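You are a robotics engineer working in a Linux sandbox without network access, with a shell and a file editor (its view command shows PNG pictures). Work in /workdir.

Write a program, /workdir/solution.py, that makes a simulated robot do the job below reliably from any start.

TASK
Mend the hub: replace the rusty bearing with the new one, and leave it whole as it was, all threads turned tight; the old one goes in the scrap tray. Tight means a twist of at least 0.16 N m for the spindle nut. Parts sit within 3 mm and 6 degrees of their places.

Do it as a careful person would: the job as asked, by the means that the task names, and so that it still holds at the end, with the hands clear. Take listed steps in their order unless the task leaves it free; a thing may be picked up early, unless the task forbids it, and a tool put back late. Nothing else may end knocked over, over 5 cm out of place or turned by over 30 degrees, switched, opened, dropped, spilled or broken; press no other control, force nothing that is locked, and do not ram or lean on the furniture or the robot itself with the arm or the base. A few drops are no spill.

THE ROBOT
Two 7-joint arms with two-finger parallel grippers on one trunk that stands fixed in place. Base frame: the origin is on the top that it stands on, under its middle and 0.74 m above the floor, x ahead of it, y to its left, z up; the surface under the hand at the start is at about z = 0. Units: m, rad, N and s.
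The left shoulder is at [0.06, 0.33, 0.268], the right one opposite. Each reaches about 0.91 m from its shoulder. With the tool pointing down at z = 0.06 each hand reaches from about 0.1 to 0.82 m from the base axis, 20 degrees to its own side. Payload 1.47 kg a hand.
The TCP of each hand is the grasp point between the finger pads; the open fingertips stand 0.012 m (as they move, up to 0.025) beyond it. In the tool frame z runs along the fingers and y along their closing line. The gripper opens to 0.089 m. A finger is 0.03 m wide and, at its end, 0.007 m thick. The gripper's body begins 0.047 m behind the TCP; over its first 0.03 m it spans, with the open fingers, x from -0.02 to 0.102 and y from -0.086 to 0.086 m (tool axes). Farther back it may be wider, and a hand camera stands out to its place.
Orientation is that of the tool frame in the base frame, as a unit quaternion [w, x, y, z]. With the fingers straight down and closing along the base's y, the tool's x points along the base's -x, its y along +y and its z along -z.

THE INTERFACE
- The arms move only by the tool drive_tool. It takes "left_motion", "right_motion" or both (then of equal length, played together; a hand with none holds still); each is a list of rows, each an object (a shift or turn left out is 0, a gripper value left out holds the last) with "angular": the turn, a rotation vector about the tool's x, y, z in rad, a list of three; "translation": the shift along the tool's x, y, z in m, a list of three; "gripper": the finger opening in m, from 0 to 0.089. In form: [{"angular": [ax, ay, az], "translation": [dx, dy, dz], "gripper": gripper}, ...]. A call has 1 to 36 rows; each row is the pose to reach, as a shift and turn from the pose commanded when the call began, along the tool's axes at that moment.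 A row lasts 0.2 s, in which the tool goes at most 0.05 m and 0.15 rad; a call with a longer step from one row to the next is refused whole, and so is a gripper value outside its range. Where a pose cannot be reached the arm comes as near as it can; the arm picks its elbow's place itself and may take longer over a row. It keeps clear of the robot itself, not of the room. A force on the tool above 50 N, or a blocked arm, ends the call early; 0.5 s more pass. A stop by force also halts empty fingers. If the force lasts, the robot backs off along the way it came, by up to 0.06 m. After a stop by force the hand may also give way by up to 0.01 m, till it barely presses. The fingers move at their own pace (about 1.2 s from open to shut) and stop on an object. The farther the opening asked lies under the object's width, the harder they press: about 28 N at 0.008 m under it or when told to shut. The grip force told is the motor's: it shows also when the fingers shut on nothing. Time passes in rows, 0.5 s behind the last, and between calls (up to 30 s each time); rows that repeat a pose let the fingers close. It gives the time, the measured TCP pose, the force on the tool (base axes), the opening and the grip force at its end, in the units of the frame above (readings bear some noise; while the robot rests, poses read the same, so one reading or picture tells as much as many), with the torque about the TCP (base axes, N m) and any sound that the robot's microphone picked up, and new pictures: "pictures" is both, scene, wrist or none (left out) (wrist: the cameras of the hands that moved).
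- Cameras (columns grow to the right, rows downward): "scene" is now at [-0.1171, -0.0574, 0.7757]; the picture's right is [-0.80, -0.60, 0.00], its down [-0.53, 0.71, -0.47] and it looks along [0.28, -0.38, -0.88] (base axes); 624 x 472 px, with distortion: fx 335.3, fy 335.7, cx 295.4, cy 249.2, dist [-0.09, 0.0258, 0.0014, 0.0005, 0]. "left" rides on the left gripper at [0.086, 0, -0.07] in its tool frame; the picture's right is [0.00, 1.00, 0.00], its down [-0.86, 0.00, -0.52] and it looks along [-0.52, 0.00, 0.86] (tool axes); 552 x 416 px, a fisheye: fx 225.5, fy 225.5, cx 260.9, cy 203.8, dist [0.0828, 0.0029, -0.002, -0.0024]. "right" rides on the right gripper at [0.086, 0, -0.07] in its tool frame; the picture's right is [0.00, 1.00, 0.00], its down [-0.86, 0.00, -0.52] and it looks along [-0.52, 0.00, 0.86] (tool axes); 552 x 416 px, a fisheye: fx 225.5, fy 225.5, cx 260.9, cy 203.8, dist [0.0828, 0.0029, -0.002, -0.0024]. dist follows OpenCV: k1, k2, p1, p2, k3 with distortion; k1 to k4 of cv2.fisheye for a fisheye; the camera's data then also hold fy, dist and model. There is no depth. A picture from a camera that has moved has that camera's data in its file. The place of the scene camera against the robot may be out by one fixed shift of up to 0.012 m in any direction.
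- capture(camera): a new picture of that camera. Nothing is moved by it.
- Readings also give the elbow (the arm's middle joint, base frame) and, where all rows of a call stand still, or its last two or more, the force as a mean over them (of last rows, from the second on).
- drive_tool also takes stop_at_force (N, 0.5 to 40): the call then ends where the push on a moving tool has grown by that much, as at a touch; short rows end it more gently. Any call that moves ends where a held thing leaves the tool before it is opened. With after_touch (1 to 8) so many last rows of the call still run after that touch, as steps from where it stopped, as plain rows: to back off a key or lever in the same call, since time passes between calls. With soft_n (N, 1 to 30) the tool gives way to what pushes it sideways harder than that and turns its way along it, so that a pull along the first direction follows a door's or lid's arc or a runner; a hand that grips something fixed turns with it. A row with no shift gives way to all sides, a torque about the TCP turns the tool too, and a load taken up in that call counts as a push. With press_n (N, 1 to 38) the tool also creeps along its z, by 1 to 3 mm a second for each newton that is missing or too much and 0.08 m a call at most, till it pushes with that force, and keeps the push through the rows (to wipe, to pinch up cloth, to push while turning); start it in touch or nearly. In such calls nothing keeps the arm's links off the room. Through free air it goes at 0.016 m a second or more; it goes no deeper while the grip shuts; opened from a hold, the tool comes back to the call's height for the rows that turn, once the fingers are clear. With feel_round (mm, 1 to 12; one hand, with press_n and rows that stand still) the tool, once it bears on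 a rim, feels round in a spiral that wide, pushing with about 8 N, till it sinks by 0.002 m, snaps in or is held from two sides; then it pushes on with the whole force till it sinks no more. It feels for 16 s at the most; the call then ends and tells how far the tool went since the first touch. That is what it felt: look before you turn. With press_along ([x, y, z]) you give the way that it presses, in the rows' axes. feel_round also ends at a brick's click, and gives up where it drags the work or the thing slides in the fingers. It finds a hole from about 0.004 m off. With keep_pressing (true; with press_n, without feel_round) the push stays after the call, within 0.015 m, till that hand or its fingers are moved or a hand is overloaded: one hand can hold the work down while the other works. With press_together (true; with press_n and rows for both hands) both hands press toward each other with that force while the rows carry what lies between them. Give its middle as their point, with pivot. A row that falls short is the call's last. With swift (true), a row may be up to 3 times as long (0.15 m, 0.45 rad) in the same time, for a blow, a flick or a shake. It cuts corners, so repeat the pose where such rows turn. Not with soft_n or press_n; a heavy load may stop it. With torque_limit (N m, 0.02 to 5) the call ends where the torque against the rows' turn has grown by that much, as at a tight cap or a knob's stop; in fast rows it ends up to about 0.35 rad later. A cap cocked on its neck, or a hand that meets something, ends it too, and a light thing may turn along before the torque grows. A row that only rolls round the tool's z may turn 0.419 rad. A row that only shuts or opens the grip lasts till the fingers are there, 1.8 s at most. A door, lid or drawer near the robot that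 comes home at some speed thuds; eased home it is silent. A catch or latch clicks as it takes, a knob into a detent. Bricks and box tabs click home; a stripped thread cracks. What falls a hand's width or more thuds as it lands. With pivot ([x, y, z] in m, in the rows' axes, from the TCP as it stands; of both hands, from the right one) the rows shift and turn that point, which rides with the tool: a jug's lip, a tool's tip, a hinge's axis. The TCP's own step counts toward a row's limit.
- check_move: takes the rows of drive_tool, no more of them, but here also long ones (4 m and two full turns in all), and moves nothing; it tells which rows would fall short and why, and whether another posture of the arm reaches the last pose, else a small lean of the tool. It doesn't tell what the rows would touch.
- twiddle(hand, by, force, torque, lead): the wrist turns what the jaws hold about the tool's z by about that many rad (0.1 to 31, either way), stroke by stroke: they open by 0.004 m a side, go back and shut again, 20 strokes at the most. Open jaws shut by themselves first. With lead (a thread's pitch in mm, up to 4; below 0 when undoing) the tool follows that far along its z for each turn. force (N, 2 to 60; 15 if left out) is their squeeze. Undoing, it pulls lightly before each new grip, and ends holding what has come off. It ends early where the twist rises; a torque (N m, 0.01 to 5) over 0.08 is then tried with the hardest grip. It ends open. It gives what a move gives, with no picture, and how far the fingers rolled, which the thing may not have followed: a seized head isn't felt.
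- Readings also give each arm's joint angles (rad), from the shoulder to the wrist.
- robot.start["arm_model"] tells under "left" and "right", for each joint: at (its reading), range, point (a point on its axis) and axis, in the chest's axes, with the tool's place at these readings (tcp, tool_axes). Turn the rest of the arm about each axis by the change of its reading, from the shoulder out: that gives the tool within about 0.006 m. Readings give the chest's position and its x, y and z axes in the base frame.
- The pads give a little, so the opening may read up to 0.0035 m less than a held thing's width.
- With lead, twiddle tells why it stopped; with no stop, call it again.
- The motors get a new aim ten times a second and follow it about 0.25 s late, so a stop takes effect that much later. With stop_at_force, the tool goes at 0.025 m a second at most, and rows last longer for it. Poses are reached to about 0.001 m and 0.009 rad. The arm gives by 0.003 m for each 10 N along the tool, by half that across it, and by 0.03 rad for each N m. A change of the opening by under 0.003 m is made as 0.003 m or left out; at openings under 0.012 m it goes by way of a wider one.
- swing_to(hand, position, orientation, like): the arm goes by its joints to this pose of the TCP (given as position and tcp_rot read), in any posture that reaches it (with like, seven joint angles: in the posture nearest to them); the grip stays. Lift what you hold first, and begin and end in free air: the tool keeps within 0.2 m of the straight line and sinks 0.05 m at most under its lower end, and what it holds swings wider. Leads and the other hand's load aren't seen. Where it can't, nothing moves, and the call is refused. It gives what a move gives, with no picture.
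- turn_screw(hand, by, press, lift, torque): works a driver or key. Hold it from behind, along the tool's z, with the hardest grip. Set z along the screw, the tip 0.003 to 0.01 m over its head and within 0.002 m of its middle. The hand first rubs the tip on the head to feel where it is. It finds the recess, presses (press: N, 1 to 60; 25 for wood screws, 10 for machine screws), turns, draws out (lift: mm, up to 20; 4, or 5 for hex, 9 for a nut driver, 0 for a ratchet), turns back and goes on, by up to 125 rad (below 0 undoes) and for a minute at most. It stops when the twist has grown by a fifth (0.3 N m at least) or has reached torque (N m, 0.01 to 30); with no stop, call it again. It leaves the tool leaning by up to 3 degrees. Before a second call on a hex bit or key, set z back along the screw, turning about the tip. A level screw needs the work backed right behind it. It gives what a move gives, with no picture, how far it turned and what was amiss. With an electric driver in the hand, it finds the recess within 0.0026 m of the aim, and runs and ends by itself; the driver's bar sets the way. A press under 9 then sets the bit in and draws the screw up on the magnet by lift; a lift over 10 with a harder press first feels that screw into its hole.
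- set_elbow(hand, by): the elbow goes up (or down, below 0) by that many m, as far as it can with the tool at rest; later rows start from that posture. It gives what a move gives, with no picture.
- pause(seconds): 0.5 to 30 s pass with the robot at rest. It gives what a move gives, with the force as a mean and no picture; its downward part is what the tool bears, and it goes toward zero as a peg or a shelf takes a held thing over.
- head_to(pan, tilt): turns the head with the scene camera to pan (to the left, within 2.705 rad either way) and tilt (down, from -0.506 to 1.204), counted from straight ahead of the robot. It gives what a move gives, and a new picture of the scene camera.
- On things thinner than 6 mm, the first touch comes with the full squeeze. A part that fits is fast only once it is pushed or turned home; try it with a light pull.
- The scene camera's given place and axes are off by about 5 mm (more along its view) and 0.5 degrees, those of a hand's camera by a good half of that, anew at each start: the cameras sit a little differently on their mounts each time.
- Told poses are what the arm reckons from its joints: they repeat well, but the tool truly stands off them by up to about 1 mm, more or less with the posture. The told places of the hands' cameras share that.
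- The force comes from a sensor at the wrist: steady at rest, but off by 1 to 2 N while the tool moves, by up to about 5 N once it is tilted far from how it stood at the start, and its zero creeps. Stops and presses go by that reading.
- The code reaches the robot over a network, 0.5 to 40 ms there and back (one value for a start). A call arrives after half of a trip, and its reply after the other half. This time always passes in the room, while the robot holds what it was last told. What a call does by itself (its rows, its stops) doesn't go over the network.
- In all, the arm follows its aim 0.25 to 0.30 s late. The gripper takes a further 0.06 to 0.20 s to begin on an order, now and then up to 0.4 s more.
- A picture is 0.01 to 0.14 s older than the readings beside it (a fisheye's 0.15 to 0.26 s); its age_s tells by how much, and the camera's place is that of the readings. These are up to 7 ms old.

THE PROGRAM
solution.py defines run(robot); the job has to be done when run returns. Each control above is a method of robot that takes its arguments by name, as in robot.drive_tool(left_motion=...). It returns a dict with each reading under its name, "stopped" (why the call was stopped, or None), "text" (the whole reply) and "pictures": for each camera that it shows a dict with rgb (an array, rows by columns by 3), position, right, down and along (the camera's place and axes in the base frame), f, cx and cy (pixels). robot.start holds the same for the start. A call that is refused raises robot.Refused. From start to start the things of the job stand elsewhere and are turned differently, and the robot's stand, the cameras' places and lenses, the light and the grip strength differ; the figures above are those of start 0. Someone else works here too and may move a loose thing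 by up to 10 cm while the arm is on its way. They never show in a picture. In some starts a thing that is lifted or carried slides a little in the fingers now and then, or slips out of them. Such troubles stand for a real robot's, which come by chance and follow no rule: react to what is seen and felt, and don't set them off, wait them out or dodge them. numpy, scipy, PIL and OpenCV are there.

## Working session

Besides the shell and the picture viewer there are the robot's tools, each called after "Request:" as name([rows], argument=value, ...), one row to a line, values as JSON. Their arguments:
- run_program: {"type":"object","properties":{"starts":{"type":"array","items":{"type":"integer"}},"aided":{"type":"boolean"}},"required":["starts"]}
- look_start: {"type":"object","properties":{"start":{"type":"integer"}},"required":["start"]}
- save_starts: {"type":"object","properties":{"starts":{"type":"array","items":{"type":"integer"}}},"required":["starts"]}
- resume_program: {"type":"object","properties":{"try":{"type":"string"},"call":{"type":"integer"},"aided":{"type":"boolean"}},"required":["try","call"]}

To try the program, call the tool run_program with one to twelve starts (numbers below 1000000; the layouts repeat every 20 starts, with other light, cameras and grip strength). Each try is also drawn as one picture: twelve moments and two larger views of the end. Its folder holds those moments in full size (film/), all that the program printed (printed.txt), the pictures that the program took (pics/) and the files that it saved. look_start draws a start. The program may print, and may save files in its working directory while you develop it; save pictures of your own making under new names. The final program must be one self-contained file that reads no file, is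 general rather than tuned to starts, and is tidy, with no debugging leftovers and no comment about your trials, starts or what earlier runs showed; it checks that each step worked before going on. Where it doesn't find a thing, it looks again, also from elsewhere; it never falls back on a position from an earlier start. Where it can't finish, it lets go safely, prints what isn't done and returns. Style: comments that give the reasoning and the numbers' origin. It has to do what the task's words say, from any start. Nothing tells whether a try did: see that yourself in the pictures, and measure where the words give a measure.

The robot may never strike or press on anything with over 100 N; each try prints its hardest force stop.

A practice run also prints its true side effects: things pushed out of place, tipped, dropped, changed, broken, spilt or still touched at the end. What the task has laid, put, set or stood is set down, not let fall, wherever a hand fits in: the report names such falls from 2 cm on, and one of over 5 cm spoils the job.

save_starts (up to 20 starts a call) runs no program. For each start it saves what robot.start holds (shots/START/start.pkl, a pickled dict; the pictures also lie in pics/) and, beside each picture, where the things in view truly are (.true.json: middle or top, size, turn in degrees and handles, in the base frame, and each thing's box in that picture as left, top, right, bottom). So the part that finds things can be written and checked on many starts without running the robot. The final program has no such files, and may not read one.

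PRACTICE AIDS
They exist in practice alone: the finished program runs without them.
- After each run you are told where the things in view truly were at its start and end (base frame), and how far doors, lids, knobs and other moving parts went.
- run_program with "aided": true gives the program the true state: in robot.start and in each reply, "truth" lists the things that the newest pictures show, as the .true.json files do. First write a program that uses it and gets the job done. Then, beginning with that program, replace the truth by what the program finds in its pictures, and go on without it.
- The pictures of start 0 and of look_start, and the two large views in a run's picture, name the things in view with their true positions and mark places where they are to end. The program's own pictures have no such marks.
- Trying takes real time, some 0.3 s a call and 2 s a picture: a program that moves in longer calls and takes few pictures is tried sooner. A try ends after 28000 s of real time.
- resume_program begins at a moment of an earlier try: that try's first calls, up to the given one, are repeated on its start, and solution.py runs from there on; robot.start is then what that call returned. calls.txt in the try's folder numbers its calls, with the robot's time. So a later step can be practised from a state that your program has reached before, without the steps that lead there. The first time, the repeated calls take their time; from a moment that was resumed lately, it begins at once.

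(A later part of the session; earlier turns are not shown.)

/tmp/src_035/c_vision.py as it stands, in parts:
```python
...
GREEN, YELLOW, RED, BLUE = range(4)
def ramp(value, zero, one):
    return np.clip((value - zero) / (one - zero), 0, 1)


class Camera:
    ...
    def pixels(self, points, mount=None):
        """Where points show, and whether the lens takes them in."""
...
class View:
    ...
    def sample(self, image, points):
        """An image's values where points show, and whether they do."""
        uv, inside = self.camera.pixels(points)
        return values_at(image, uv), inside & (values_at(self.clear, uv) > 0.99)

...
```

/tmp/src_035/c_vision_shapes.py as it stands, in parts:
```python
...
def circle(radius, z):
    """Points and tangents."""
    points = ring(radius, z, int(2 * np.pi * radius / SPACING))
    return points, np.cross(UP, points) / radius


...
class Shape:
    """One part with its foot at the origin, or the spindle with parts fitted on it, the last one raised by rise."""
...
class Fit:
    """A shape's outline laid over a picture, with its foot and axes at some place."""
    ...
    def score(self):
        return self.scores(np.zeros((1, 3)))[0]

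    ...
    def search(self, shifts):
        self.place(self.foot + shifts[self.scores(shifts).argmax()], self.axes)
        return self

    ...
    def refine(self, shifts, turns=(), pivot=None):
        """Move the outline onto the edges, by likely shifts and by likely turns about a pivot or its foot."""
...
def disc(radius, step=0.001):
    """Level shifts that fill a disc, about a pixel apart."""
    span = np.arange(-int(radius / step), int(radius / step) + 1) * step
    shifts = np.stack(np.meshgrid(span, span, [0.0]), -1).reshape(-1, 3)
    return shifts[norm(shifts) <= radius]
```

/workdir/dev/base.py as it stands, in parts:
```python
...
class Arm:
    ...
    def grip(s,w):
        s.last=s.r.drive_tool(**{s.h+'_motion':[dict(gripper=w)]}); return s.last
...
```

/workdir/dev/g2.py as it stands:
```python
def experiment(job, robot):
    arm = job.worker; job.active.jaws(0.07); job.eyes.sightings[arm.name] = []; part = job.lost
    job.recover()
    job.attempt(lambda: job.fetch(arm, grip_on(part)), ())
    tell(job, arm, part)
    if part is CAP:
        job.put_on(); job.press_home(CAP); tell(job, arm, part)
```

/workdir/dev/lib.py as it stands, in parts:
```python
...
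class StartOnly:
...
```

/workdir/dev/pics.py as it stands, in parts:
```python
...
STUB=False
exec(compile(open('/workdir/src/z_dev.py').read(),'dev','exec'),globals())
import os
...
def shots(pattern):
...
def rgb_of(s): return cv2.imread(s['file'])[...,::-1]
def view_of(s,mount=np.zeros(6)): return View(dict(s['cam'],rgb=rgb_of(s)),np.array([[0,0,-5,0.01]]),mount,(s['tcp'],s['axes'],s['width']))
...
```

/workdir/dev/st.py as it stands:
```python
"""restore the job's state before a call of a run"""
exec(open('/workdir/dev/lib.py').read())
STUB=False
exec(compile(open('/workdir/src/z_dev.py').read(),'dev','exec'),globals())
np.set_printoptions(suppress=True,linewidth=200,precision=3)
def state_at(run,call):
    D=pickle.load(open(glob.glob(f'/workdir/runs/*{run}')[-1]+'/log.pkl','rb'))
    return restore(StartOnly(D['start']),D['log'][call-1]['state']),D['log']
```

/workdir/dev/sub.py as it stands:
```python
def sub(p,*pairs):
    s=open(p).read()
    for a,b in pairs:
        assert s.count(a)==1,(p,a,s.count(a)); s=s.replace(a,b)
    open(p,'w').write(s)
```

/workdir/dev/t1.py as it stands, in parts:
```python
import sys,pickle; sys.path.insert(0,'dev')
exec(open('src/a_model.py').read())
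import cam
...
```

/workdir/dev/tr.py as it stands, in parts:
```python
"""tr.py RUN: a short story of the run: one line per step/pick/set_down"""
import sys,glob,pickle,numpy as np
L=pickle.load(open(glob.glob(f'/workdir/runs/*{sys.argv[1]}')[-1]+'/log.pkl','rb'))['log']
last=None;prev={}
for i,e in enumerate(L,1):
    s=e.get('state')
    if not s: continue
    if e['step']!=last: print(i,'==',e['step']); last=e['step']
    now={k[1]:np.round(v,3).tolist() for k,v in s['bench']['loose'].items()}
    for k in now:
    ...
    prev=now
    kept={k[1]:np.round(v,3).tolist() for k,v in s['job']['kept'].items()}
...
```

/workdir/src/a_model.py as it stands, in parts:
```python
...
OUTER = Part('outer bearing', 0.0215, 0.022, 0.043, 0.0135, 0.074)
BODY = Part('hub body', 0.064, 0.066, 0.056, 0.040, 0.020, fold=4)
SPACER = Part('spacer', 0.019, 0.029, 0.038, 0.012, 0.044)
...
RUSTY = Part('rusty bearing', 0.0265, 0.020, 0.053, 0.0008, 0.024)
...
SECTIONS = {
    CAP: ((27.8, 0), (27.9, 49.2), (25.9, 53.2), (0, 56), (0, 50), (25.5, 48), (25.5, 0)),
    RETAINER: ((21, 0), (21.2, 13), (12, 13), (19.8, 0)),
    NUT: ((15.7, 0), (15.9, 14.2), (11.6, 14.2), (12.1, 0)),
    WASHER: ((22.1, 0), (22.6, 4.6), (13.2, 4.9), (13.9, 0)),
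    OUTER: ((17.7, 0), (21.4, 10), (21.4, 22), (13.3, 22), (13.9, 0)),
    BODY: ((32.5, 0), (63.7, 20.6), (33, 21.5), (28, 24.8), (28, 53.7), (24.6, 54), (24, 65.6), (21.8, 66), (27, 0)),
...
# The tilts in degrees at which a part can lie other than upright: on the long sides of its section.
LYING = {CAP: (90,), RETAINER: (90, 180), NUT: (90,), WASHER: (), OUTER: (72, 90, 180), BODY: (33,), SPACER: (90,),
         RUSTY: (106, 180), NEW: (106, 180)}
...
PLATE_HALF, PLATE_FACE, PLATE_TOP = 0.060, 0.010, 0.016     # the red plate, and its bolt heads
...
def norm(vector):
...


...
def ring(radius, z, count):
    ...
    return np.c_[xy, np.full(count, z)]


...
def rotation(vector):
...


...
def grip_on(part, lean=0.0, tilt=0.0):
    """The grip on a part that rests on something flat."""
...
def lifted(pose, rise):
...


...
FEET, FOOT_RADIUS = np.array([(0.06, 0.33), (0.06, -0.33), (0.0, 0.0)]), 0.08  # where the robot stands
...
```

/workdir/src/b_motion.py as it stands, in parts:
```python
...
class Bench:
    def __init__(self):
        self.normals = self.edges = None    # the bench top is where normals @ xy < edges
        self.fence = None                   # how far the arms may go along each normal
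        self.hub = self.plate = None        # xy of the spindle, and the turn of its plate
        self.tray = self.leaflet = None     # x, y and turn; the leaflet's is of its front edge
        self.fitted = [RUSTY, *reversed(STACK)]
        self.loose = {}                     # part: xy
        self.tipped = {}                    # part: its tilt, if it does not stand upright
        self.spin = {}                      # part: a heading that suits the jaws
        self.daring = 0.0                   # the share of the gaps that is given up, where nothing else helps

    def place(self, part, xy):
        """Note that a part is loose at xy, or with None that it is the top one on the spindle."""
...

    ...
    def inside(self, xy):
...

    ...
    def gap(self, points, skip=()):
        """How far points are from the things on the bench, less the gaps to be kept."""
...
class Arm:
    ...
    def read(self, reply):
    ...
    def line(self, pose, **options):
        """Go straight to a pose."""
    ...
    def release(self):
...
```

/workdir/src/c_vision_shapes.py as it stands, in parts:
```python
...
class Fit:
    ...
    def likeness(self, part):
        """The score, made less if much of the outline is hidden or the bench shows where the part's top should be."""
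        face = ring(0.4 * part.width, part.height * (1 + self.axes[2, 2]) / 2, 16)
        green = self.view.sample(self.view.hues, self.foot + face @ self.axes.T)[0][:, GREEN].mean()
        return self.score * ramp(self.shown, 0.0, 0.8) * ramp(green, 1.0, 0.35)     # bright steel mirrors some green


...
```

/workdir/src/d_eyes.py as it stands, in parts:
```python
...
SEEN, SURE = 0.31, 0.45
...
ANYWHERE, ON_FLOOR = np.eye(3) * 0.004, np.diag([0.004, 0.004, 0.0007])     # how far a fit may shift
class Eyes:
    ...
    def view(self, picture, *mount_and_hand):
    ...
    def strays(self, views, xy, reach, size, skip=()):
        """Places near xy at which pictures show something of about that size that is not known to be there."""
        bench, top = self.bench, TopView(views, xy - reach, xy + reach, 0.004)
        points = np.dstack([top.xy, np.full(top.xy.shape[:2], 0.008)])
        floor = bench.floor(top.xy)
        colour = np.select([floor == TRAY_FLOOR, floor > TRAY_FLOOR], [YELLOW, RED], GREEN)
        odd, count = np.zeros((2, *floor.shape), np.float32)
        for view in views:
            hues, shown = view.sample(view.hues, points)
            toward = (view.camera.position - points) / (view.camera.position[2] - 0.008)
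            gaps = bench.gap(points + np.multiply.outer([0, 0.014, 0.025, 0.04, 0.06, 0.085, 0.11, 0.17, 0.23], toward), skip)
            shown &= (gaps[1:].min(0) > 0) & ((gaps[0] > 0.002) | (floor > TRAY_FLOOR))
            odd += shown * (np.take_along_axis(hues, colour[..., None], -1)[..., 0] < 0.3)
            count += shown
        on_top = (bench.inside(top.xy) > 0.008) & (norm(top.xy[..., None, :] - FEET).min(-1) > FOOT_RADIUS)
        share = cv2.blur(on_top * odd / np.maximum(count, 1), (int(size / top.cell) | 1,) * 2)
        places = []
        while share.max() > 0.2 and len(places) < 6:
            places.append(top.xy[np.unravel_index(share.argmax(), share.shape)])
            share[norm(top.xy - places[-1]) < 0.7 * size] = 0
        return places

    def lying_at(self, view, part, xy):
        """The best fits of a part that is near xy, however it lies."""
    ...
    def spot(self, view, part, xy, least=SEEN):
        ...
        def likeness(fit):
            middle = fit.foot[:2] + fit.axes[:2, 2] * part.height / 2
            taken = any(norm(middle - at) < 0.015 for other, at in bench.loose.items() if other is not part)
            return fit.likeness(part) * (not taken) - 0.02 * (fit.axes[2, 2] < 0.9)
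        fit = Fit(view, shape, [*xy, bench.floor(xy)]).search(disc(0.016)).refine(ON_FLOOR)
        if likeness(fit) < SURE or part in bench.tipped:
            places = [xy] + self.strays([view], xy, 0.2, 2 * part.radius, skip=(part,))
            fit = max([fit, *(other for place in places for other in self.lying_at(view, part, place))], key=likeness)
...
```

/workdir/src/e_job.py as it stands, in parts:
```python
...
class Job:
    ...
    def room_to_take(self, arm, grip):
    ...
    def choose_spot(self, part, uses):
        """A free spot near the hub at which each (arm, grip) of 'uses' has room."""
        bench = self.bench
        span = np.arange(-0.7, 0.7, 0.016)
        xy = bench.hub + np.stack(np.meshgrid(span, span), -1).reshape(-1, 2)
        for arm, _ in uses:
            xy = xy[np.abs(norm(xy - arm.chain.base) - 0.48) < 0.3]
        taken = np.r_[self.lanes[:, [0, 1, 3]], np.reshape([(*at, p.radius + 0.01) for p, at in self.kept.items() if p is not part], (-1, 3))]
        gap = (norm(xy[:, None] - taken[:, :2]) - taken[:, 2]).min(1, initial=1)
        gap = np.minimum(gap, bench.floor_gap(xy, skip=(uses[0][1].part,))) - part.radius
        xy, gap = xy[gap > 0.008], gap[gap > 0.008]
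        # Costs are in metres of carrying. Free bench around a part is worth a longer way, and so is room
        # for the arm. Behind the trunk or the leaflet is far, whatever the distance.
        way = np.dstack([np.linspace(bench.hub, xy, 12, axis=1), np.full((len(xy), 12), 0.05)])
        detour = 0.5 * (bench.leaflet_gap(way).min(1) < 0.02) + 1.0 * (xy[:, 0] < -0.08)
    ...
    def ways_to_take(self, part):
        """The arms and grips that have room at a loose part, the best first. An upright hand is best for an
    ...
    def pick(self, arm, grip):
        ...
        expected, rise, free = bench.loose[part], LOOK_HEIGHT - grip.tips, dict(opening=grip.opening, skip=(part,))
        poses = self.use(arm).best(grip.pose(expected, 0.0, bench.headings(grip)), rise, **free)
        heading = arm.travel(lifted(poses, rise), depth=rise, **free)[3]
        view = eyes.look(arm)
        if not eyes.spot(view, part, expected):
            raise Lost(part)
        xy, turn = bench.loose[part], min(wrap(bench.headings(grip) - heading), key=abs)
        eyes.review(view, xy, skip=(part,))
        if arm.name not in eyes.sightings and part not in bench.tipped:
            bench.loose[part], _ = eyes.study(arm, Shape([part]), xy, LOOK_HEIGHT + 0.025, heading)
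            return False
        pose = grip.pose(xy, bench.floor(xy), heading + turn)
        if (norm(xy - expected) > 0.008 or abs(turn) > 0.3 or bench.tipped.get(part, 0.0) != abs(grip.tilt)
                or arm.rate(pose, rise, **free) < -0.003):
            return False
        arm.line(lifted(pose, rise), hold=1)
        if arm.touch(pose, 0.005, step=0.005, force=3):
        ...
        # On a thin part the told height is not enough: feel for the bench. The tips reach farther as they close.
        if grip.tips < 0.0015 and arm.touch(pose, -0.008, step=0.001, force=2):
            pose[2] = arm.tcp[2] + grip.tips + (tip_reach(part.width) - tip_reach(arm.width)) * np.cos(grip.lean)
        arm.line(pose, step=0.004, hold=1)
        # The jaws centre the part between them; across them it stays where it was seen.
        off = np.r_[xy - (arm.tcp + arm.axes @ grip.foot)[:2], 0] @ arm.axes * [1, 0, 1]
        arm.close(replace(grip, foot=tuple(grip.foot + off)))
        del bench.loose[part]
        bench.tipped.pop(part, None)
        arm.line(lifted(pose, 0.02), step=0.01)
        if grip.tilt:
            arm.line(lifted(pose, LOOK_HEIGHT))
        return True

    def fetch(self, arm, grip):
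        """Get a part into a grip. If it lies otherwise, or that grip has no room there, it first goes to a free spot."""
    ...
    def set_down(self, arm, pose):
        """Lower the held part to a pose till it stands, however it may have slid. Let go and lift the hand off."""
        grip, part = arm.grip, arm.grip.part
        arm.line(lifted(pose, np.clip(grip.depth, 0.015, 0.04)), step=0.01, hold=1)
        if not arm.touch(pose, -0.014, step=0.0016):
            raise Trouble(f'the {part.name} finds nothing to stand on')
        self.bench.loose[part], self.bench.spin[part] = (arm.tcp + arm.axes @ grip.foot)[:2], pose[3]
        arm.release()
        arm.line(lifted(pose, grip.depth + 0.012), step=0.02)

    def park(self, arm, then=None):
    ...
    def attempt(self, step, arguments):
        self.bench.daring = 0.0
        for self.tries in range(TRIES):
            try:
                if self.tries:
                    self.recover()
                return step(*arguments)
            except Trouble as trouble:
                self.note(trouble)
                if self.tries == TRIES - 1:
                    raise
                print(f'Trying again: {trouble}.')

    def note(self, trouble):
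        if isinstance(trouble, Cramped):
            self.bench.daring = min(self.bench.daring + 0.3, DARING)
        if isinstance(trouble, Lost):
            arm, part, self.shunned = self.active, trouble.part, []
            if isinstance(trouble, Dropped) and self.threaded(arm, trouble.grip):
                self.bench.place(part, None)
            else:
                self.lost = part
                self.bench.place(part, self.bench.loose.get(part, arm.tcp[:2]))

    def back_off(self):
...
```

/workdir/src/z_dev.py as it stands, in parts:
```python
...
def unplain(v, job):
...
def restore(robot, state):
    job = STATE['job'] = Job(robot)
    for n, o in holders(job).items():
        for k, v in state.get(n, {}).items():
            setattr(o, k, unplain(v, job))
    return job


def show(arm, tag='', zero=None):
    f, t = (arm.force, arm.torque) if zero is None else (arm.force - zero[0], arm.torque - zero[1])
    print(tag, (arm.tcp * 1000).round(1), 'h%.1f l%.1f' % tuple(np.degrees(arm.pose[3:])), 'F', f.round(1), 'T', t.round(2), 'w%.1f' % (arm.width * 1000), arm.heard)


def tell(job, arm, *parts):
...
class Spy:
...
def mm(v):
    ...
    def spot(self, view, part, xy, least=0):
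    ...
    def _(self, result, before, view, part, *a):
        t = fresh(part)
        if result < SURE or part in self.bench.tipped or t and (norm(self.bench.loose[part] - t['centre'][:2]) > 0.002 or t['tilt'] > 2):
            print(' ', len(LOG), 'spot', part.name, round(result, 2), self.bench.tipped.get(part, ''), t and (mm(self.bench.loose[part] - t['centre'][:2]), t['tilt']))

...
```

View /workdir/pics/t.png

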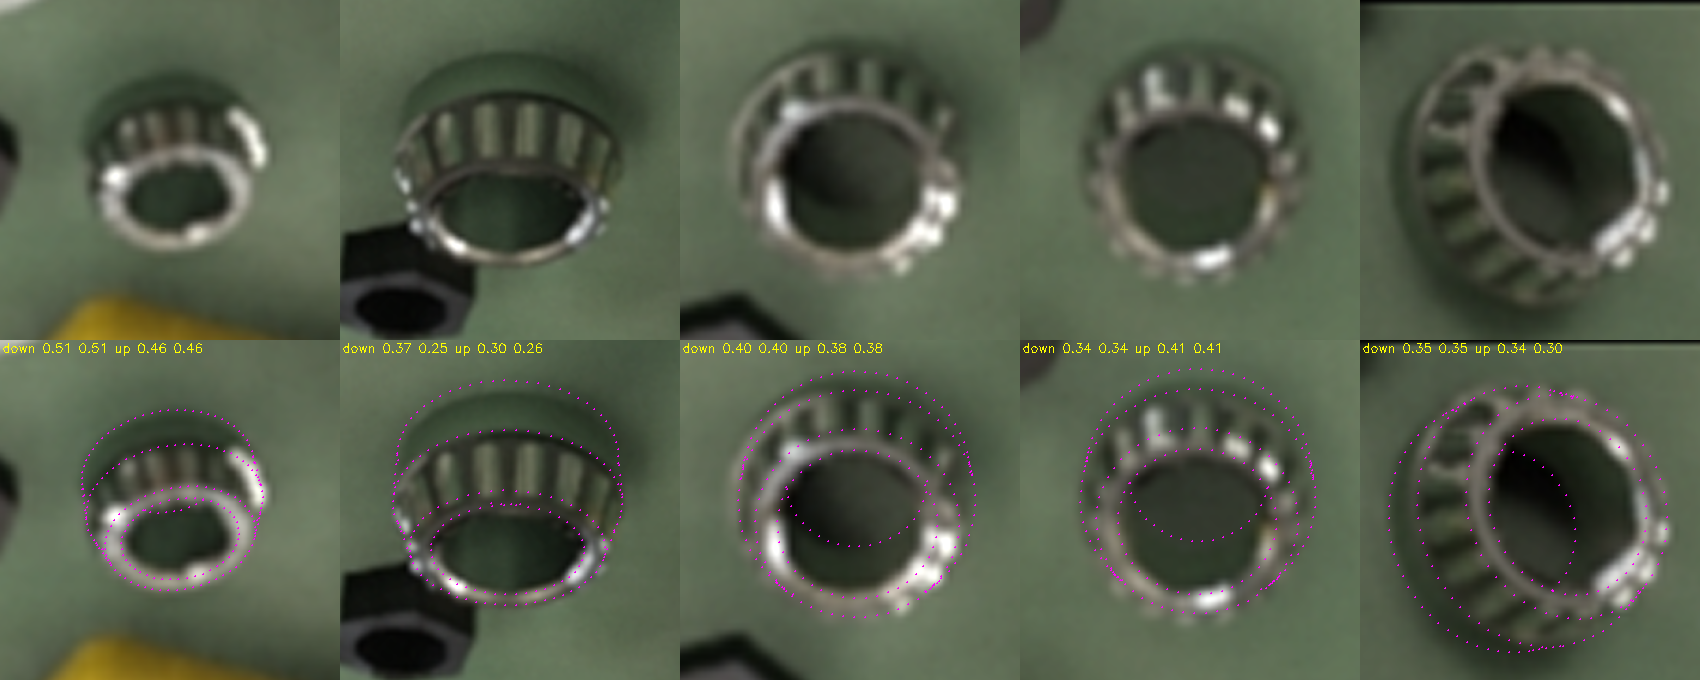

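```bash
cd /workdir && cat > /tmp/v.py <<'E'
exec(open('/workdir/dev/pics.py').read().split("if __name__")[0])
down=[s for s in shots('039_start127') if s['call'] in (5,8,12,36,39,82,117,139)]
up=[s for s in shots('035_start1[12]*') if s['what']=='pick' and 'outer' in s['step'] and OUTER in s['truth'] and s['truth'][OUTER]['tilt']<3]
def V(s): return view_of(s,s['state']['eyes']['mounts'][s['hand']])
down=[(V(s),np.array([0.396,0.081,0.011])) for s in down]; up=[(V(s),np.array(s['truth'][OUTER]['centre'])) for s in up]
def fit(v,mid,flip,r=0.004):
    return Fit(v,Shape([OUTER]),mid+[0,0,0.011*(1 if flip else -1)],rotation([0,np.pi*flip,0])).search(disc(r,0.0007)).refine(ON_FLOOR)
def ev(sec):
    SECTIONS[OUTER]=sec
    a=np.array([[fit(v,m,f).score for f in (1,0)] for v,m in down]); b=np.array([[fit(v,m,f).score for f in (0,1)] for v,m in up])
    print(sec,'down',a[:,0].mean().round(3),(a[:,0]-a[:,1]).round(2),'up',b[:,0].mean().round(3),(b[:,0]-b[:,1]).round(2))
ev(SECTIONS[OUTER])
for r0 in (16.0,16.6):
  for r1,z1 in ((21.4,10),(21.4,11.5),(20.8,10),(20.8,11.5),(21.2,13)):
    ev(((r0,0),(r1,z1),(21.4,22),(13.3,22),(13.3,0)))
E
python3 /tmp/v.py | cut -c1-260
```

```text
((17.7, 0), (21.4, 10), (21.4, 22), (13.3, 22), (13.9, 0)) down 0.376 [ 0.05  0.07  0.02 -0.07  0.01 -0.01 -0.   -0.04] up 0.589 [0.12 0.16 0.15 0.17 0.1  0.17 0.17 0.17]
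((16.0, 0), (21.4, 10), (21.4, 22), (13.3, 22), (13.3, 0)) down 0.398 [ 0.03  0.09  0.03 -0.02  0.06  0.06  0.03  0.02] up 0.618 [0.19 0.2  0.18 0.24 0.16 0.22 0.19 0.22]
((16.0, 0), (21.4, 11.5), (21.4, 22), (13.3, 22), (13.3, 0)) down 0.398 [ 0.04  0.09  0.03 -0.03  0.03  0.07  0.03  0.04] up 0.626 [0.21 0.21 0.23 0.24 0.19 0.24 0.21 0.23]
((16.0, 0), (20.8, 10), (21.4, 22), (13.3, 22), (13.3, 0)) down 0.392 [ 0.03  0.07  0.03 -0.02  0.04  0.06  0.03  0.03] up 0.628 [0.26 0.25 0.29 0.23 0.25 0.28 0.24 0.22]
((16.0, 0), (20.8, 11.5), (21.4, 22), (13.3, 22), (13.3, 0)) down 0.395 [ 0.03  0.09  0.04 -0.01  0.03  0.07  0.05  0.01] up 0.623 [0.26 0.26 0.28 0.23 0.24 0.28 0.26 0.22]
((16.0, 0), (21.2, 13), (21.4, 22), (13.3, 22), (13.3, 0)) down 0.399 [ 0.05  0.05  0.03 -0.    0.03  0.07  0.04  0.  ] up 0.62 [0.26 0.24 0.27 0.24 0.18 0.26 0.24 0.24]
((16.6, 0), (21.4, 10), (21.4, 22), (13.3, 22), (13.3, 0)) down 0.392 [ 0.03  0.08  0.03 -0.05  0.03  0.03  0.01  0.03] up 0.618 [0.18 0.19 0.17 0.21 0.15 0.21 0.17 0.2 ]
((16.6, 0), (21.4, 11.5), (21.4, 22), (13.3, 22), (13.3, 0)) down 0.397 [ 0.05  0.08  0.04 -0.03  0.03  0.06  0.03  0.01] up 0.621 [0.2  0.2  0.21 0.21 0.15 0.22 0.2  0.21]
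((16.6, 0), (20.8, 10), (21.4, 22), (13.3, 22), (13.3, 0)) down 0.387 [ 0.02  0.07  0.04 -0.04  0.02  0.04  0.03  0.  ] up 0.615 [0.21 0.24 0.26 0.24 0.2  0.27 0.23 0.19]
((16.6, 0), (20.8, 11.5), (21.4, 22), (13.3, 22), (13.3, 0)) down 0.39 [ 0.03  0.07  0.05 -0.02  0.04  0.05  0.03 -0.01] up 0.593 [0.19 0.23 0.22 0.23 0.17 0.26 0.22 0.15]
((16.6, 0), (21.2, 13), (21.4, 22), (13.3, 22), (13.3, 0)) down 0.398 [ 0.06  0.05  0.04 -0.01  0.08  0.05  0.03 -0.01] up 0.595 [0.22 0.22 0.2  0.18 0.17 0.23 0.2  0.18]
```

```bash
cd /workdir && cat > /tmp/fix3.py <<'E'
exec(open('/workdir/dev/sub.py').read())
sub('src/a_model.py',
("OUTER: ((17.7, 0), (21.4, 10), (21.4, 22), (13.3, 22), (13.9, 0)),","OUTER: ((16, 0), (21.2, 11.5), (21.4, 22), (13.3, 22), (13.3, 0)),"),
("OUTER: (72, 90, 180)","OUTER: (66, 90, 180)"))
sub('src/c_vision_shapes.py',
('''        face = ring(0.4 * part.width, part.height * (1 + self.axes[2, 2]) / 2, 16)
        green = self.view.sample(self.view.hues, self.foot + face @ self.axes.T)[0][:, GREEN].mean()
        return self.score * ramp(self.shown, 0.0, 0.8) * ramp(green, 1.0, 0.35)     # bright steel mirrors some green
''','''        upright = self.axes[2, 2]
        face = ring((0.37 + 0.03 * upright) * part.width, part.height * (1 + upright) / 2, 16)
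        hues = self.view.sample(self.view.hues, self.foot + face @ self.axes.T)[0].mean(0)
        # Bright steel mirrors some green, and copper and rust may pass for the plate's red.
        solid = ramp(hues[GREEN] + hues[RED] * (part not in (SPACER, RUSTY)), 1.0, 0.35)
        # Upside down, the outer bearing's rollers and polished wall cost it a fifth of its score.
        return self.score * ramp(self.shown, 0.0, 0.8) * solid * (1.2 if part is OUTER and upright < -0.9 else 1)
'''))
sub('src/d_eyes.py',
('''            taken = any(norm(middle - at) < 0.015 for other, at in bench.loose.items() if other is not part)
            return fit.likeness(part) * (not taken) - 0.02 * (fit.axes[2, 2] < 0.9)
''','''            taken = any(norm(middle - at) < 0.015 for other, at in bench.loose.items() if other is not part)
            taken |= bench.gap(np.r_[middle, PLATE_TOP + 0.008], tuple(bench.loose)) < 0.002    # by a wall or the hub
            # A part that has not fallen is most likely upright.
            return fit.likeness(part) * (not taken) - (fit.axes[2, 2] < 0.9) * (0.02 if part in bench.tipped else 0.08)
'''),
('''        bench.tipped.pop(part, None)
        if fit.axes[2, 2] < 0.9:
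''','''        if part in bench.tipped:
            bench.tipped[part] = 0.0
        if fit.axes[2, 2] < 0.9:
'''))
sub('src/b_motion.py',
("# part: its tilt, if it does not stand upright","# part: its tilt as last seen, if it has fallen"))
sub('src/e_job.py',
("if arm.name not in eyes.sightings and part not in bench.tipped:","if arm.name not in eyes.sightings and not bench.tipped.get(part):"),
('''        arm.release()
        arm.line(lifted(pose, grip.depth + 0.012), step=0.02)
''','''        if grip.tilt:
            self.bench.tipped[part] = 0.0
        arm.release()
        arm.line(lifted(pose, grip.depth + 0.012), step=0.02)
'''),
('''                self.bench.place(part, self.bench.loose.get(part, arm.tcp[:2]))
''','''                if part not in self.bench.loose:
                    self.bench.place(part, arm.tcp[:2])
                    self.bench.tipped[part] = 0.0
'''))
sub('src/z_dev.py',("if result < SURE or part in self.bench.tipped or","if result < SURE or self.bench.tipped.get(part) or"))
E
python3 /tmp/fix3.py; cat > dev/spots.py <<'E'
"""replay spot() on logged pictures, as if the part had fallen. usage: spots.py runs part-filter"""
exec(open('/workdir/dev/pics.py').read().split("if __name__")[0])
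import re,time
for s in shots(sys.argv[1]):
    if s['what'] not in ('pick','find') or not re.search(sys.argv[2],s['step'] or 'x'): continue
    j=restore(StartOnly(s['start']),s['state']); b=j.bench
    part=j.lost if s['what']=='find' else RUSTY if s['step']=='scrap' else BYNAME.get(s['step'].split(' ',1)[-1],OUTER)
    part=part or OUTER
    t=s['truth'].get(part)
    if part not in b.loose: continue
    if len(sys.argv)>3 and not (t and t['tilt']>5 or s['what']=='find'): continue
    xy=s['tcp'][:2] if s['what']=='find' else b.loose[part]
    v=j.eyes.view(dict(s['cam'],rgb=rgb_of(s)),j.eyes.mounts[s['hand']],(s['tcp'],s['axes'],s['width']))
    b.tipped[part]=0.0; t0=time.time(); r=j.eyes.spot(v,part,xy)
    print(s['run'][2:].replace('start',''),s['call'],s['what'],part.name.split()[0 if 'bear' in part.name else -1],'%.2f'%r,round(np.degrees(b.tipped[part])),'|',t and (round(norm(b.loose[part]-t['centre'][:2])*1000),round(t['tilt'])),end=' ;; ',flush=True)
E
export OMP_NUM_THREADS=1; (timeout 560 python3 dev/spots.py '039_*' . x > /tmp/a.txt 2>&1 & timeout 560 python3 dev/spots.py '035_start1[12]*' 'new b|retainer|outer' > /tmp/b.txt 2>&1; wait); cat /tmp/a.txt; echo; echo; cat /tmp/b.txt
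```

```text
  0 spot outer bearing 0.58 3.14 None
9_127 5 find outer 0.58 180 | (2, 180) ;;   0 spot outer bearing 0.45 3.14 None
9_127 8 pick outer 0.45 180 | (0, 180) ;;   0 spot outer bearing 0.45 3.14 None
9_127 12 find outer 0.45 180 | (2, 180) ;;   0 spot outer bearing 0.0 0.0 None
9_127 27 find outer 0.00 0 | (2, 180) ;;   0 spot outer bearing 0.42 3.14 None
9_127 36 find outer 0.42 180 | (1, 180) ;;   0 spot outer bearing 0.42 3.14 None
9_127 39 find outer 0.42 180 | (2, 180) ;;   0 spot outer bearing 0.48 3.14 None
9_127 46 find outer 0.48 180 | (2, 180) ;;   0 spot outer bearing 0.43 3.14 None
9_127 63 find outer 0.43 180 | (3, 180) ;;   0 spot outer bearing 0.42 3.14 None
9_127 66 find outer 0.42 180 | (2, 180) ;;   0 spot outer bearing 0.42 3.14 None
9_127 69 find outer 0.42 180 | (1, 180) ;;   0 spot outer bearing 0.5 3.14 None
9_127 72 find outer 0.50 180 | (5, 180) ;;   0 spot outer bearing 0.38 3.14 None
9_127 75 find outer 0.38 180 | (0, 180) ;;   0 spot outer bearing 0.41 3.14 None
9_127 78 find outer 0.41 180 | (1, 180) ;;   0 spot outer bearing 0.48 3.14 None
9_127 82 find outer 0.48 180 | (1, 180) ;;   0 spot outer bearing 0.45 3.14 None
9_127 98 find outer 0.45 180 | (3, 180) ;;   0 spot outer bearing 0.45 3.14 None
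9_127 101 find outer 0.45 180 | (2, 180) ;;   0 spot outer bearing 0.44 3.14 None
9_127 104 find outer 0.44 180 | (1, 180) ;;   0 spot outer bearing 0.0 0.0 None
9_127 107 find outer 0.00 0 | (201, 180) ;;   0 spot outer bearing 0.47 3.14 None
9_127 110 find outer 0.47 180 | (0, 180) ;;   0 spot outer bearing 0.39 3.14 None
9_127 113 find outer 0.39 180 | (1, 180) ;;   0 spot outer bearing 0.45 3.14 None
9_127 117 find outer 0.45 180 | (2, 180) ;;   0 spot outer bearing 0.45 3.14 None
9_127 133 find outer 0.45 180 | (3, 180) ;;   0 spot outer bearing 0.42 3.14 None
9_127 136 find outer 0.42 180 | (1, 180) ;;   0 spot outer bearing 0.39 3.14 None
9_127 139 find outer 0.39 180 | (0, 180) ;;   0 spot outer bearing 0.41 3.14 None
9_127 142 find outer 0.41 180 | (1, 180) ;;   0 spot outer bearing 0.42 3.14 None
9_127 145 find outer 0.42 180 | (1, 180) ;;   0 spot outer bearing 0.31 1.15 None
9_127 148 find outer 0.31 66 | (17, 180) ;; 

5_112 315 pick new 0.55 0 | (1, 0) ;; 5_112 401 pick outer 0.62 0 | (1, 0) ;; 5_112 548 pick retainer 0.62 0 | (1, 0) ;; 5_114 294 pick new 0.50 0 | (1, 0) ;; 5_114 382 pick outer 0.64 0 | (1, 0) ;; 5_114 536 pick retainer 0.80 0 | (1, 0) ;; 5_115 354 pick new 0.48 0 | (3, 0) ;; 5_115 471 pick outer 0.66 0 | (1, 0) ;; 5_115 636 pick retainer 0.63 0 | (2, 0) ;;   0 spot outer bearing 0.66 1.57 None
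5_116 222 pick outer 0.66 90 | (253, 0) ;; 5_116 358 pick new 0.54 0 | (1, 0) ;; 5_117 260 pick new 0.49 0 | (1, 0) ;; 5_117 345 pick outer 0.58 0 | (1, 0) ;; 5_117 469 pick retainer 0.67 0 | (1, 0) ;; 5_118 81 pick retainer 0.81 0 | (1, 0) ;; 5_118 396 pick new 0.51 0 | (1, 0) ;; 5_118 538 pick outer 0.68 0 | (1, 0) ;; 5_118 738 pick retainer 0.69 0 | (2, 0) ;; 5_118 757 pick retainer 0.79 0 | (1, 0) ;;   0 spot new bearing 0.43 0.0 None
5_119 260 pick new 0.43 0 | (1, 0) ;; 5_119 365 pick outer 0.66 0 | (1, 0) ;; 5_119 512 pick retainer 0.77 0 | (1, 0) ;; 5_121 327 pick new 0.53 0 | (3, 0) ;; 5_121 418 pick outer 0.60 0 | (0, 0) ;; 5_121 632 pick retainer 0.65 0 | (1, 0) ;; 5_121 733 pick retainer 0.68 0 | (1, 0) ;; 5_121 825 pick retainer 0.72 0 | (1, 0) ;; 5_121 921 pick retainer 0.70 0 | (1, 0) ;; 5_121 1016 pick retainer 0.71 0 | (3, 0) ;; 5_128 293 pick new 0.46 0 | (1, 0) ;; 
```

```bash
cd /workdir && cat > /tmp/v.py <<'E'
exec(open('/workdir/dev/pics.py').read().split("if __name__")[0])
s=[s for s in shots('035_start116') if s['call']==222][0]
j=restore(StartOnly(s['start']),s['state']); b=j.bench; part=OUTER
v=j.eyes.view(dict(s['cam'],rgb=rgb_of(s)),j.eyes.mounts[s['hand']],(s['tcp'],s['axes'],s['width']))
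xy=b.loose[part]; print(xy,s['truth'][OUTER]['centre'],s['tcp'],s['where'])
P=[xy]+j.eyes.strays([v],xy,0.2,2*part.radius,skip=(part,))
im=cv2.resize(cv2.imread(s['file']),None,fx=2,fy=2)
for p in P:
    f=max(j.eyes.lying_at(v,part,p),key=lambda f:f.likeness(part)); print(p,f.foot,f.axes[2,2],f.score,f.likeness(part),len(f.points),f.shown)
    for u in v.camera.pixels(f.foot+f.points)[0]*2+0.5: cv2.circle(im,tuple(u.round().astype(int)),1,(255,0,255),-1)
cv2.imwrite('/workdir/pics/t.png',im)
E
python3 /tmp/v.py
```

```text
[ 0.21741074 -0.35917436] [0.216, -0.358, 0.011] [ 0.217  -0.3584  0.1095] ['attempt', 'strip', 'fetch', 'pick', 'look']
[ 0.21741074 -0.35917436] [ 2.17051388e-01 -3.56485524e-01  8.08357930e-05] 0.9999999999999999 0.6166849883262502 0.6166849883262502 165 1.0
[ 0.21341074 -0.36317436] [ 2.17048269e-01 -3.56499402e-01  7.00758860e-05] 1.0 0.6165215559273571 0.6165215559273571 165 1.0
[ 0.32541074 -0.55917436] [ 0.31816762 -0.54151904  0.0219867 ] -1.0 0.1434477875211957 0.08629906497369223 190 1.0
[ 0.08141074 -0.55917436] [ 0.09321426 -0.58100906  0.02136549] 2.220446049250313e-16 0.6763968046940325 0.6763968046940325 213 1.0
[ 0.18141074 -0.36317436] [ 0.18565535 -0.35465688  0.02140236] 2.220446049250313e-16 0.1606731537858355 0.08852372493307324 187 1.0
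[ 0.20941074 -0.33117436] [ 0.21420422 -0.35032858  0.02202206] -1.0 0.26059969839081315 0.3127196380689758 216 1.0
```

View /workdir/pics/t.png

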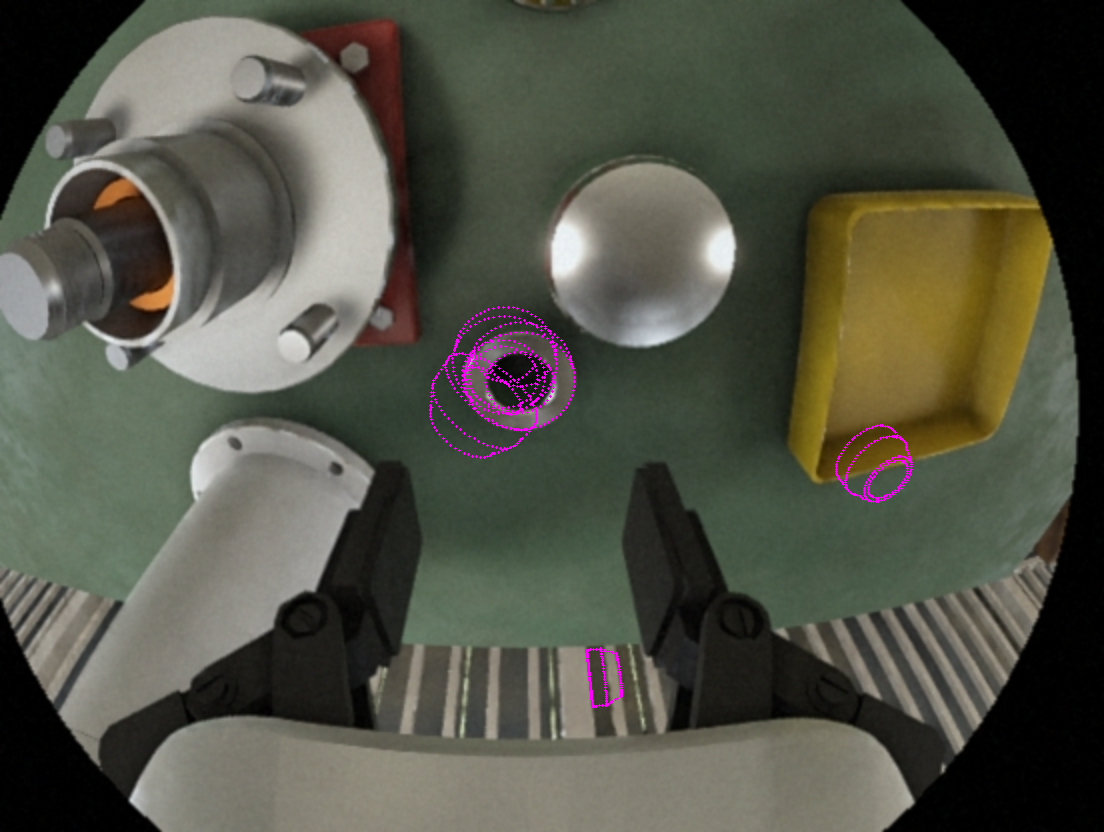

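```bash
cd /workdir && cat > /tmp/fix4.py <<'E'
exec(open('/workdir/dev/sub.py').read())
sub('src/d_eyes.py',
('''        on_top = (bench.inside(top.xy) > 0.008) & (norm(top.xy[..., None, :] - FEET).min(-1) > FOOT_RADIUS)
''','''        on_top = (bench.inside(top.xy) > 0.02) & (norm(top.xy[..., None, :] - FEET).min(-1) > FOOT_RADIUS)
        on_top &= norm(top.xy - xy) < reach
'''),
('''            taken = any(norm(middle - at) < 0.015 for other, at in bench.loose.items() if other is not part)
            taken |= bench.gap(np.r_[middle, PLATE_TOP + 0.008], tuple(bench.loose)) < 0.002    # by a wall or the hub
            # A part that has not fallen is most likely upright.
            return fit.likeness(part) * (not taken) - (fit.axes[2, 2] < 0.9) * (0.02 if part in bench.tipped else 0.08)
''','''            if (any(norm(middle - at) < 0.015 for other, at in bench.loose.items() if other is not part)
                    or bench.gap(np.r_[middle, PLATE_TOP + 0.008], tuple(bench.loose)) < 0.002 or bench.inside(middle) < 0.015):
                return 0.0      # no part can be there
            # What is far off is seen less surely. A part that has not fallen is most likely upright.
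            doubt = max(0, norm(middle - xy) - 0.1) + (fit.axes[2, 2] < 0.9) * (0.02 if part in bench.tipped else 0.08)
            return fit.likeness(part) - doubt
'''))
E
python3 /tmp/fix4.py; sed -i 's/^for s in shots(sys.argv\[1\]):/print_=print\nfor s in shots(sys.argv[1]):/; s/b.tipped\[part\]=0.0; t0=time.time(); r=j.eyes.spot(v,part,xy)/b.tipped[part]=0.0; print=lambda *a,**k:0; r=j.eyes.spot(v,part,xy); print=print_/' dev/spots.py
export OMP_NUM_THREADS=1; (timeout 560 python3 dev/spots.py '035_*' . x > /tmp/a.txt 2>&1 & timeout 560 python3 dev/spots.py '032_*' . x > /tmp/b.txt 2>&1; wait); cat /tmp/a.txt; echo; echo; cat /tmp/b.txt
```

```text
5_113 188 find nut 0.53 90 | (2, 90) ;; 5_113 191 pick nut 0.50 90 | (2, 90) ;; 5_113 194 pick nut 0.48 90 | (0, 90) ;; 5_113 203 pick nut 0.48 90 | (1, 90) ;; 5_113 212 pick nut 0.46 90 | (1, 90) ;; 5_113 215 pick nut 0.52 90 | (2, 90) ;; 5_113 218 pick nut 0.47 90 | (1, 90) ;; 5_113 221 pick nut 0.48 90 | (2, 90) ;; 5_113 224 pick nut 0.49 90 | (0, 90) ;; 5_113 233 pick nut 0.46 90 | (1, 90) ;; 5_113 242 pick nut 0.46 90 | (1, 90) ;; 5_113 251 pick nut 0.48 90 | (1, 90) ;; 5_113 254 pick nut 0.49 90 | (2, 90) ;; 5_113 257 pick nut 0.50 90 | (1, 90) ;; 5_113 260 pick nut 0.42 90 | (2, 90) ;; 5_113 263 pick nut 0.49 90 | (1, 90) ;; 5_113 272 pick nut 0.44 90 | (1, 90) ;; 5_114 249 find rusty 0.54 0 | (1, 0) ;; 5_114 432 find washer 0.83 0 | (1, 180) ;; 5_114 435 pick washer 0.72 0 | (1, 180) ;; 5_114 576 find cap 0.53 90 | (1, 90) ;; 5_114 584 pick cap 0.44 90 | (1, 90) ;; 5_128 357 find body 0.00 0 | (0, 0) ;; 5_128 360 find body 0.65 0 | (1, 0) ;; 5_128 372 find body 0.00 0 | (1, 0) ;; 5_128 389 find body 0.00 0 | (1, 0) ;; 5_128 402 find body 0.00 0 | (1, 0) ;; 5_128 415 find body 0.00 0 | (1, 0) ;; 5_128 429 find body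 0.56 0 | (1, 0) ;; 5_128 445 find body 0.00 0 | (1, 0) ;; 5_128 448 find body 0.00 0 | (1, 0) ;; 5_128 461 find body 0.00 0 | (1, 0) ;; 5_128 464 find body 0.00 0 | (1, 0) ;; 

2_104 276 find spacer 0.71 0 | (0, 180) ;; 2_104 279 pick spacer 0.66 0 | (1, 180) ;; 2_104 366 pick spacer 0.66 0 | (0, 180) ;; 2_104 375 pick spacer 0.63 0 | (1, 180) ;; 2_104 378 pick spacer 0.69 0 | (1, 180) ;; 2_106 365 find body 0.59 0 | (2, 0) ;; 2_108 43 find cap 0.50 0 | (1, 0) ;; 2_108 198 find washer 0.72 0 | (2, 0) ;; 2_108 202 find washer 0.78 0 | (1, 0) ;; 2_108 206 find washer 0.78 0 | (1, 0) ;; 2_108 210 find washer 0.78 0 | (1, 0) ;; 2_108 214 find washer 0.78 0 | (1, 0) ;; 2_108 218 find washer 0.78 0 | (1, 0) ;; 2_109 443 find washer 0.78 0 | (1, 0) ;; 
```

```bash
cd /workdir && cat > /tmp/q1.py <<'E'
exec(open('/workdir/dev/st.py').read())
j,L=state_at('035_start128',341)
for c in (357,360,372,389,402): print(c,L[c-1]['state'][L[c-1]['kw']['camera']]['tcp'],end=' ')
b=j.bench; print(b.hub,b.tray,b.leaflet,{p.name:v for p,v in b.loose.items()},j.worker.name)
for d in (0,0.3,0.6,0.85):
    b.daring=d
    print(d,[(a.name,g.lean,round(j.room_to_take(a,g),4)) for a,g in j.ways_to_take(BODY)], j.room_to_take(j.worker,grip_on(BODY)))
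j,L=state_at('035_start116',444)
b=j.bench; print(b.hub,b.tray,b.leaflet,{p.name:v for p,v in b.loose.items()},j.worker.name)
E
python3 /tmp/q1.py; python3 dev/tr.py 035_start116 | cut -c1-600 | tail -8
```

```text
357 [0.42  0.271 0.17 ] 360 [ 0.092 -0.185  0.17 ] 372 [0.42  0.265 0.169] 389 [0.42  0.265 0.17 ] 402 [0.42  0.265 0.17 ] [ 0.197 -0.165] [ 0.275 -0.372  1.035] [ 0.295 -0.037  0.908] {'grease cap': array([ 0.137, -0.018]), 'nut retainer': array([0.44 , 0.191]), 'spindle nut': array([ 0.106, -0.115]), 'washer': array([0.521, 0.142]), 'outer bearing': array([ 0.297, -0.112]), 'hub body': array([ 0.008, -0.162]), 'rusty bearing': array([ 0.275, -0.374])} left
0 [] -0.00024019158592637616
0.3 [('left', 0.0, np.float64(0.0012)), ('right', 0.68, np.float64(0.0002)), ('right', 0.35, np.float64(0.0001))] 0.0011998084140736236
0.6 [('left', 0.0, np.float64(0.0026)), ('right', 0.35, np.float64(0.003)), ('right', 0.68, np.float64(0.0026))] 0.0026398084140736235
0.85 [('left', 0.0, np.float64(0.0038)), ('right', 0.35, np.float64(0.0054)), ('right', 0.68, np.float64(0.0046)), ('right', -0.25, np.float64(0.0009))] 0.003839808414073624
[ 0.197 -0.234] [ 0.37  -0.472  0.982] [ 0.325 -0.045  1.047] {'grease cap': array([ 0.281, -0.343]), 'nut retainer': array([ 0.136, -0.022]), 'spindle nut': array([ 0.329, -0.119]), 'washer': array([ 0.52 , -0.199]), 'outer bearing': array([ 0.216, -0.358]), 'rusty bearing': array([ 0.37 , -0.471]), 'hub body': array([-0.311, -0.006])} left
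274 == scrap
    301 rusty bearing at [0.264, -0.086] left
    346 rusty bearing at [0.37, -0.472] right
351 == refit new bearing
384 == refit spacer
408 == refit hub body
    411 hub body at [-0.028, -0.152] left
    434 hub body at [-0.311, -0.006] right
```

```bash
cd /workdir && cat > /tmp/fix5.py <<'E'
exec(open('/workdir/dev/sub.py').read())
sub('src/e_job.py',
('''        for arm, _ in uses:
            xy = xy[np.abs''','''        xy = xy[xy[:, 0] > -0.08 - 0.6 * bench.daring]      # behind the trunk, an arm may find no way
        for arm, _ in uses:
            xy = xy[np.abs'''))
E
python3 /tmp/fix5.py; python3 dev/resume.py 035_start127 179 dev/g2.py dev
```

```text
built dev
```

Request:
resume_program(try="035_start127", call=179, aided=true)

```text
start 127: the program ran to its end; ended at 323 s after 3 calls; force stops 0; side effects: none; picture: runs/040_start127/film.png
truly, at the start (base frame, m): new bearing middle [0.537, 0.219, 0.01], turned 134.0 degrees; alloy hub body middle [0.545, 0.078, 0.053], turned 180.0 degrees; grease cap middle [0.545, 0.078, 0.102], turned 180.0 degrees; scrap tray top [0.265, 0.137, 0.004], turned -146.0 degrees; scrap tray middle [0.265, 0.137, 0.015], turned -146.0 degrees; trailer hub leaflet middle [0.669, -0.194, 0.133], turned -160.0 degrees
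truly, at the end (base frame, m): new bearing middle [0.537, 0.219, 0.01], turned 134.0 degrees; copper spacer sleeve middle [0.545, 0.078, 0.059], turned 180.0 degrees; alloy hub body middle [0.545, 0.078, 0.053], turned -180.0 degrees; small outer bearing middle [0.596, -0.027, 0.011], turned 140.0 degrees; thick spindle washer middle [0.437, 0.225, 0.003], turned 180.0 degrees; spindle nut middle [0.422, 0.129, 0.007], turned 105.0 degrees; blue nut retainer middle [0.517, -0.047, 0.007], turned 134.0 degrees; grease cap middle [0.692, 0.05, 0.028], turned -177.0 degrees; scrap tray top [0.265, 0.137, 0.004], turned -146.0 degrees; trailer hub leaflet middle [0.669, -0.194, 0.133], turned -160.0 degrees; scrap tray middle [0.265, 0.137, 0.015], turned -146.0 degrees
Traceback (most recent call last):
  File "solution.py", line 2306, in run
    experiment(restore(spy, pickle.loads(SAVED)) if SAVED else Job(spy), spy)
    ~~~~~~~~~~^^^^^^^^^^^^^^^^^^^^^^^^^^^^^^^^^^^^^^^^^^^^^^^^^^^^^^^^^^^^^^^
  File "solution.py", line 2320, in experiment
    job.recover()
    ~~~~~~~~~~~^^
  File "solution.py", line 2037, in recover
    self.find(self.lost)
    ~~~~~~~~~^^^^^^^^^^^
  File "solution.py", line 1582, in find
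    self.use(arm).travel(arm.best(overhead(xy, back), 0.0), opening=0.089)
    ~~~~~~~~~~~~~~~~~~~~^^^^^^^^^^^^^^^^^^^^^^^^^^^^^^^^^^^^^^^^^^^^^^^^^^
  File "solution.py", line 707, in travel
    self.drive([(p[:3], hand_axes(p[3], p[4]), *jaws) for p in poses or route[-1:]])
    ~~~~~~~~~~^^^^^^^^^^^^^^^^^^^^^^^^^^^^^^^^^^^^^^^^^^^^^^^^^^^^^^^^^^^^^^^^^^^^^^
  File "solution.py", line 654, in drive
    stopped = self.take_in(self.robot.drive_tool(**{f'{self.name}_motion': rows}, **options), chunk[-1][:2])
                           ~~~~~~~~~~~~~~~~~~~~~^^^^^^^^^^^^^^^^^^^^^^^^^^^^^^^^^^^^^^^^^^^^
  File "solution.py", line 2166, in call
    reply = f(**kw)
Refused: row 1 steps farther than a row can; nothing moved

calls 3 clock 323.1 cpu 0 step None
```

```bash
cd /workdir && cat > /tmp/fix6.py <<'E'
exec(open('/workdir/dev/sub.py').read())
sub('src/e_job.py',
('''            except Trouble as trouble:
                self.note(trouble)''','''            except (Trouble, self.eyes.robot.Refused) as trouble:
                self.note(trouble)'''))
sub('src/z_dev.py',
('''            setattr(o, k, unplain(v, job))
''','''            setattr(o, k, unplain(v, job))
    if isinstance(robot, Spy):
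        for arm in job.arms:
            was = arm.tcp
            arm.read(robot.start)
            if norm(was - arm.tcp) > 0.0005:
                print('resumed off by', mm(arm.tcp - was))
                arm.aim = arm.tcp, arm.axes
'''))
E
python3 /tmp/fix6.py; python3 dev/resume.py 035_start127 179 dev/g2.py dev
```

```text
built dev
```

Request:
resume_program(try="035_start127", call=179, aided=true)

```text
start 127: the program ran to its end; ended at 346 s after 15 calls; force stops 0; side effects: th outer is still touched; picture: runs/041_start127/film.png
truly, at the start (base frame, m): new bearing middle [0.537, 0.219, 0.01], turned 134.0 degrees; alloy hub body middle [0.545, 0.078, 0.053], turned 180.0 degrees; grease cap middle [0.545, 0.078, 0.102], turned 180.0 degrees; scrap tray top [0.265, 0.137, 0.004], turned -146.0 degrees; scrap tray middle [0.265, 0.137, 0.015], turned -146.0 degrees; trailer hub leaflet middle [0.669, -0.194, 0.133], turned -160.0 degrees
truly, at the end (base frame, m): new bearing middle [0.537, 0.219, 0.01], turned 134.0 degrees; copper spacer sleeve middle [0.545, 0.078, 0.059], turned 180.0 degrees; alloy hub body middle [0.545, 0.078, 0.053], turned -180.0 degrees; small outer bearing middle [0.596, -0.027, 0.031], turned 140.0 degrees; thick spindle washer middle [0.437, 0.225, 0.003], turned 180.0 degrees; spindle nut middle [0.422, 0.129, 0.007], turned 105.0 degrees; blue nut retainer middle [0.517, -0.047, 0.007], turned 134.0 degrees; grease cap middle [0.692, 0.05, 0.028], turned -177.0 degrees; scrap tray top [0.265, 0.137, 0.004], turned -146.0 degrees; trailer hub leaflet middle [0.669, -0.194, 0.133], turned -160.0 degrees; scrap tray middle [0.265, 0.137, 0.015], turned -146.0 degrees
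resumed off by [43.5, -88.2, -112.2]
   true outer bearing ([0.596, -0.027, 0.031], [0.02, 0.042], 140.0, 0, '')
calls 15 clock None cpu 8 step <lambda>
```

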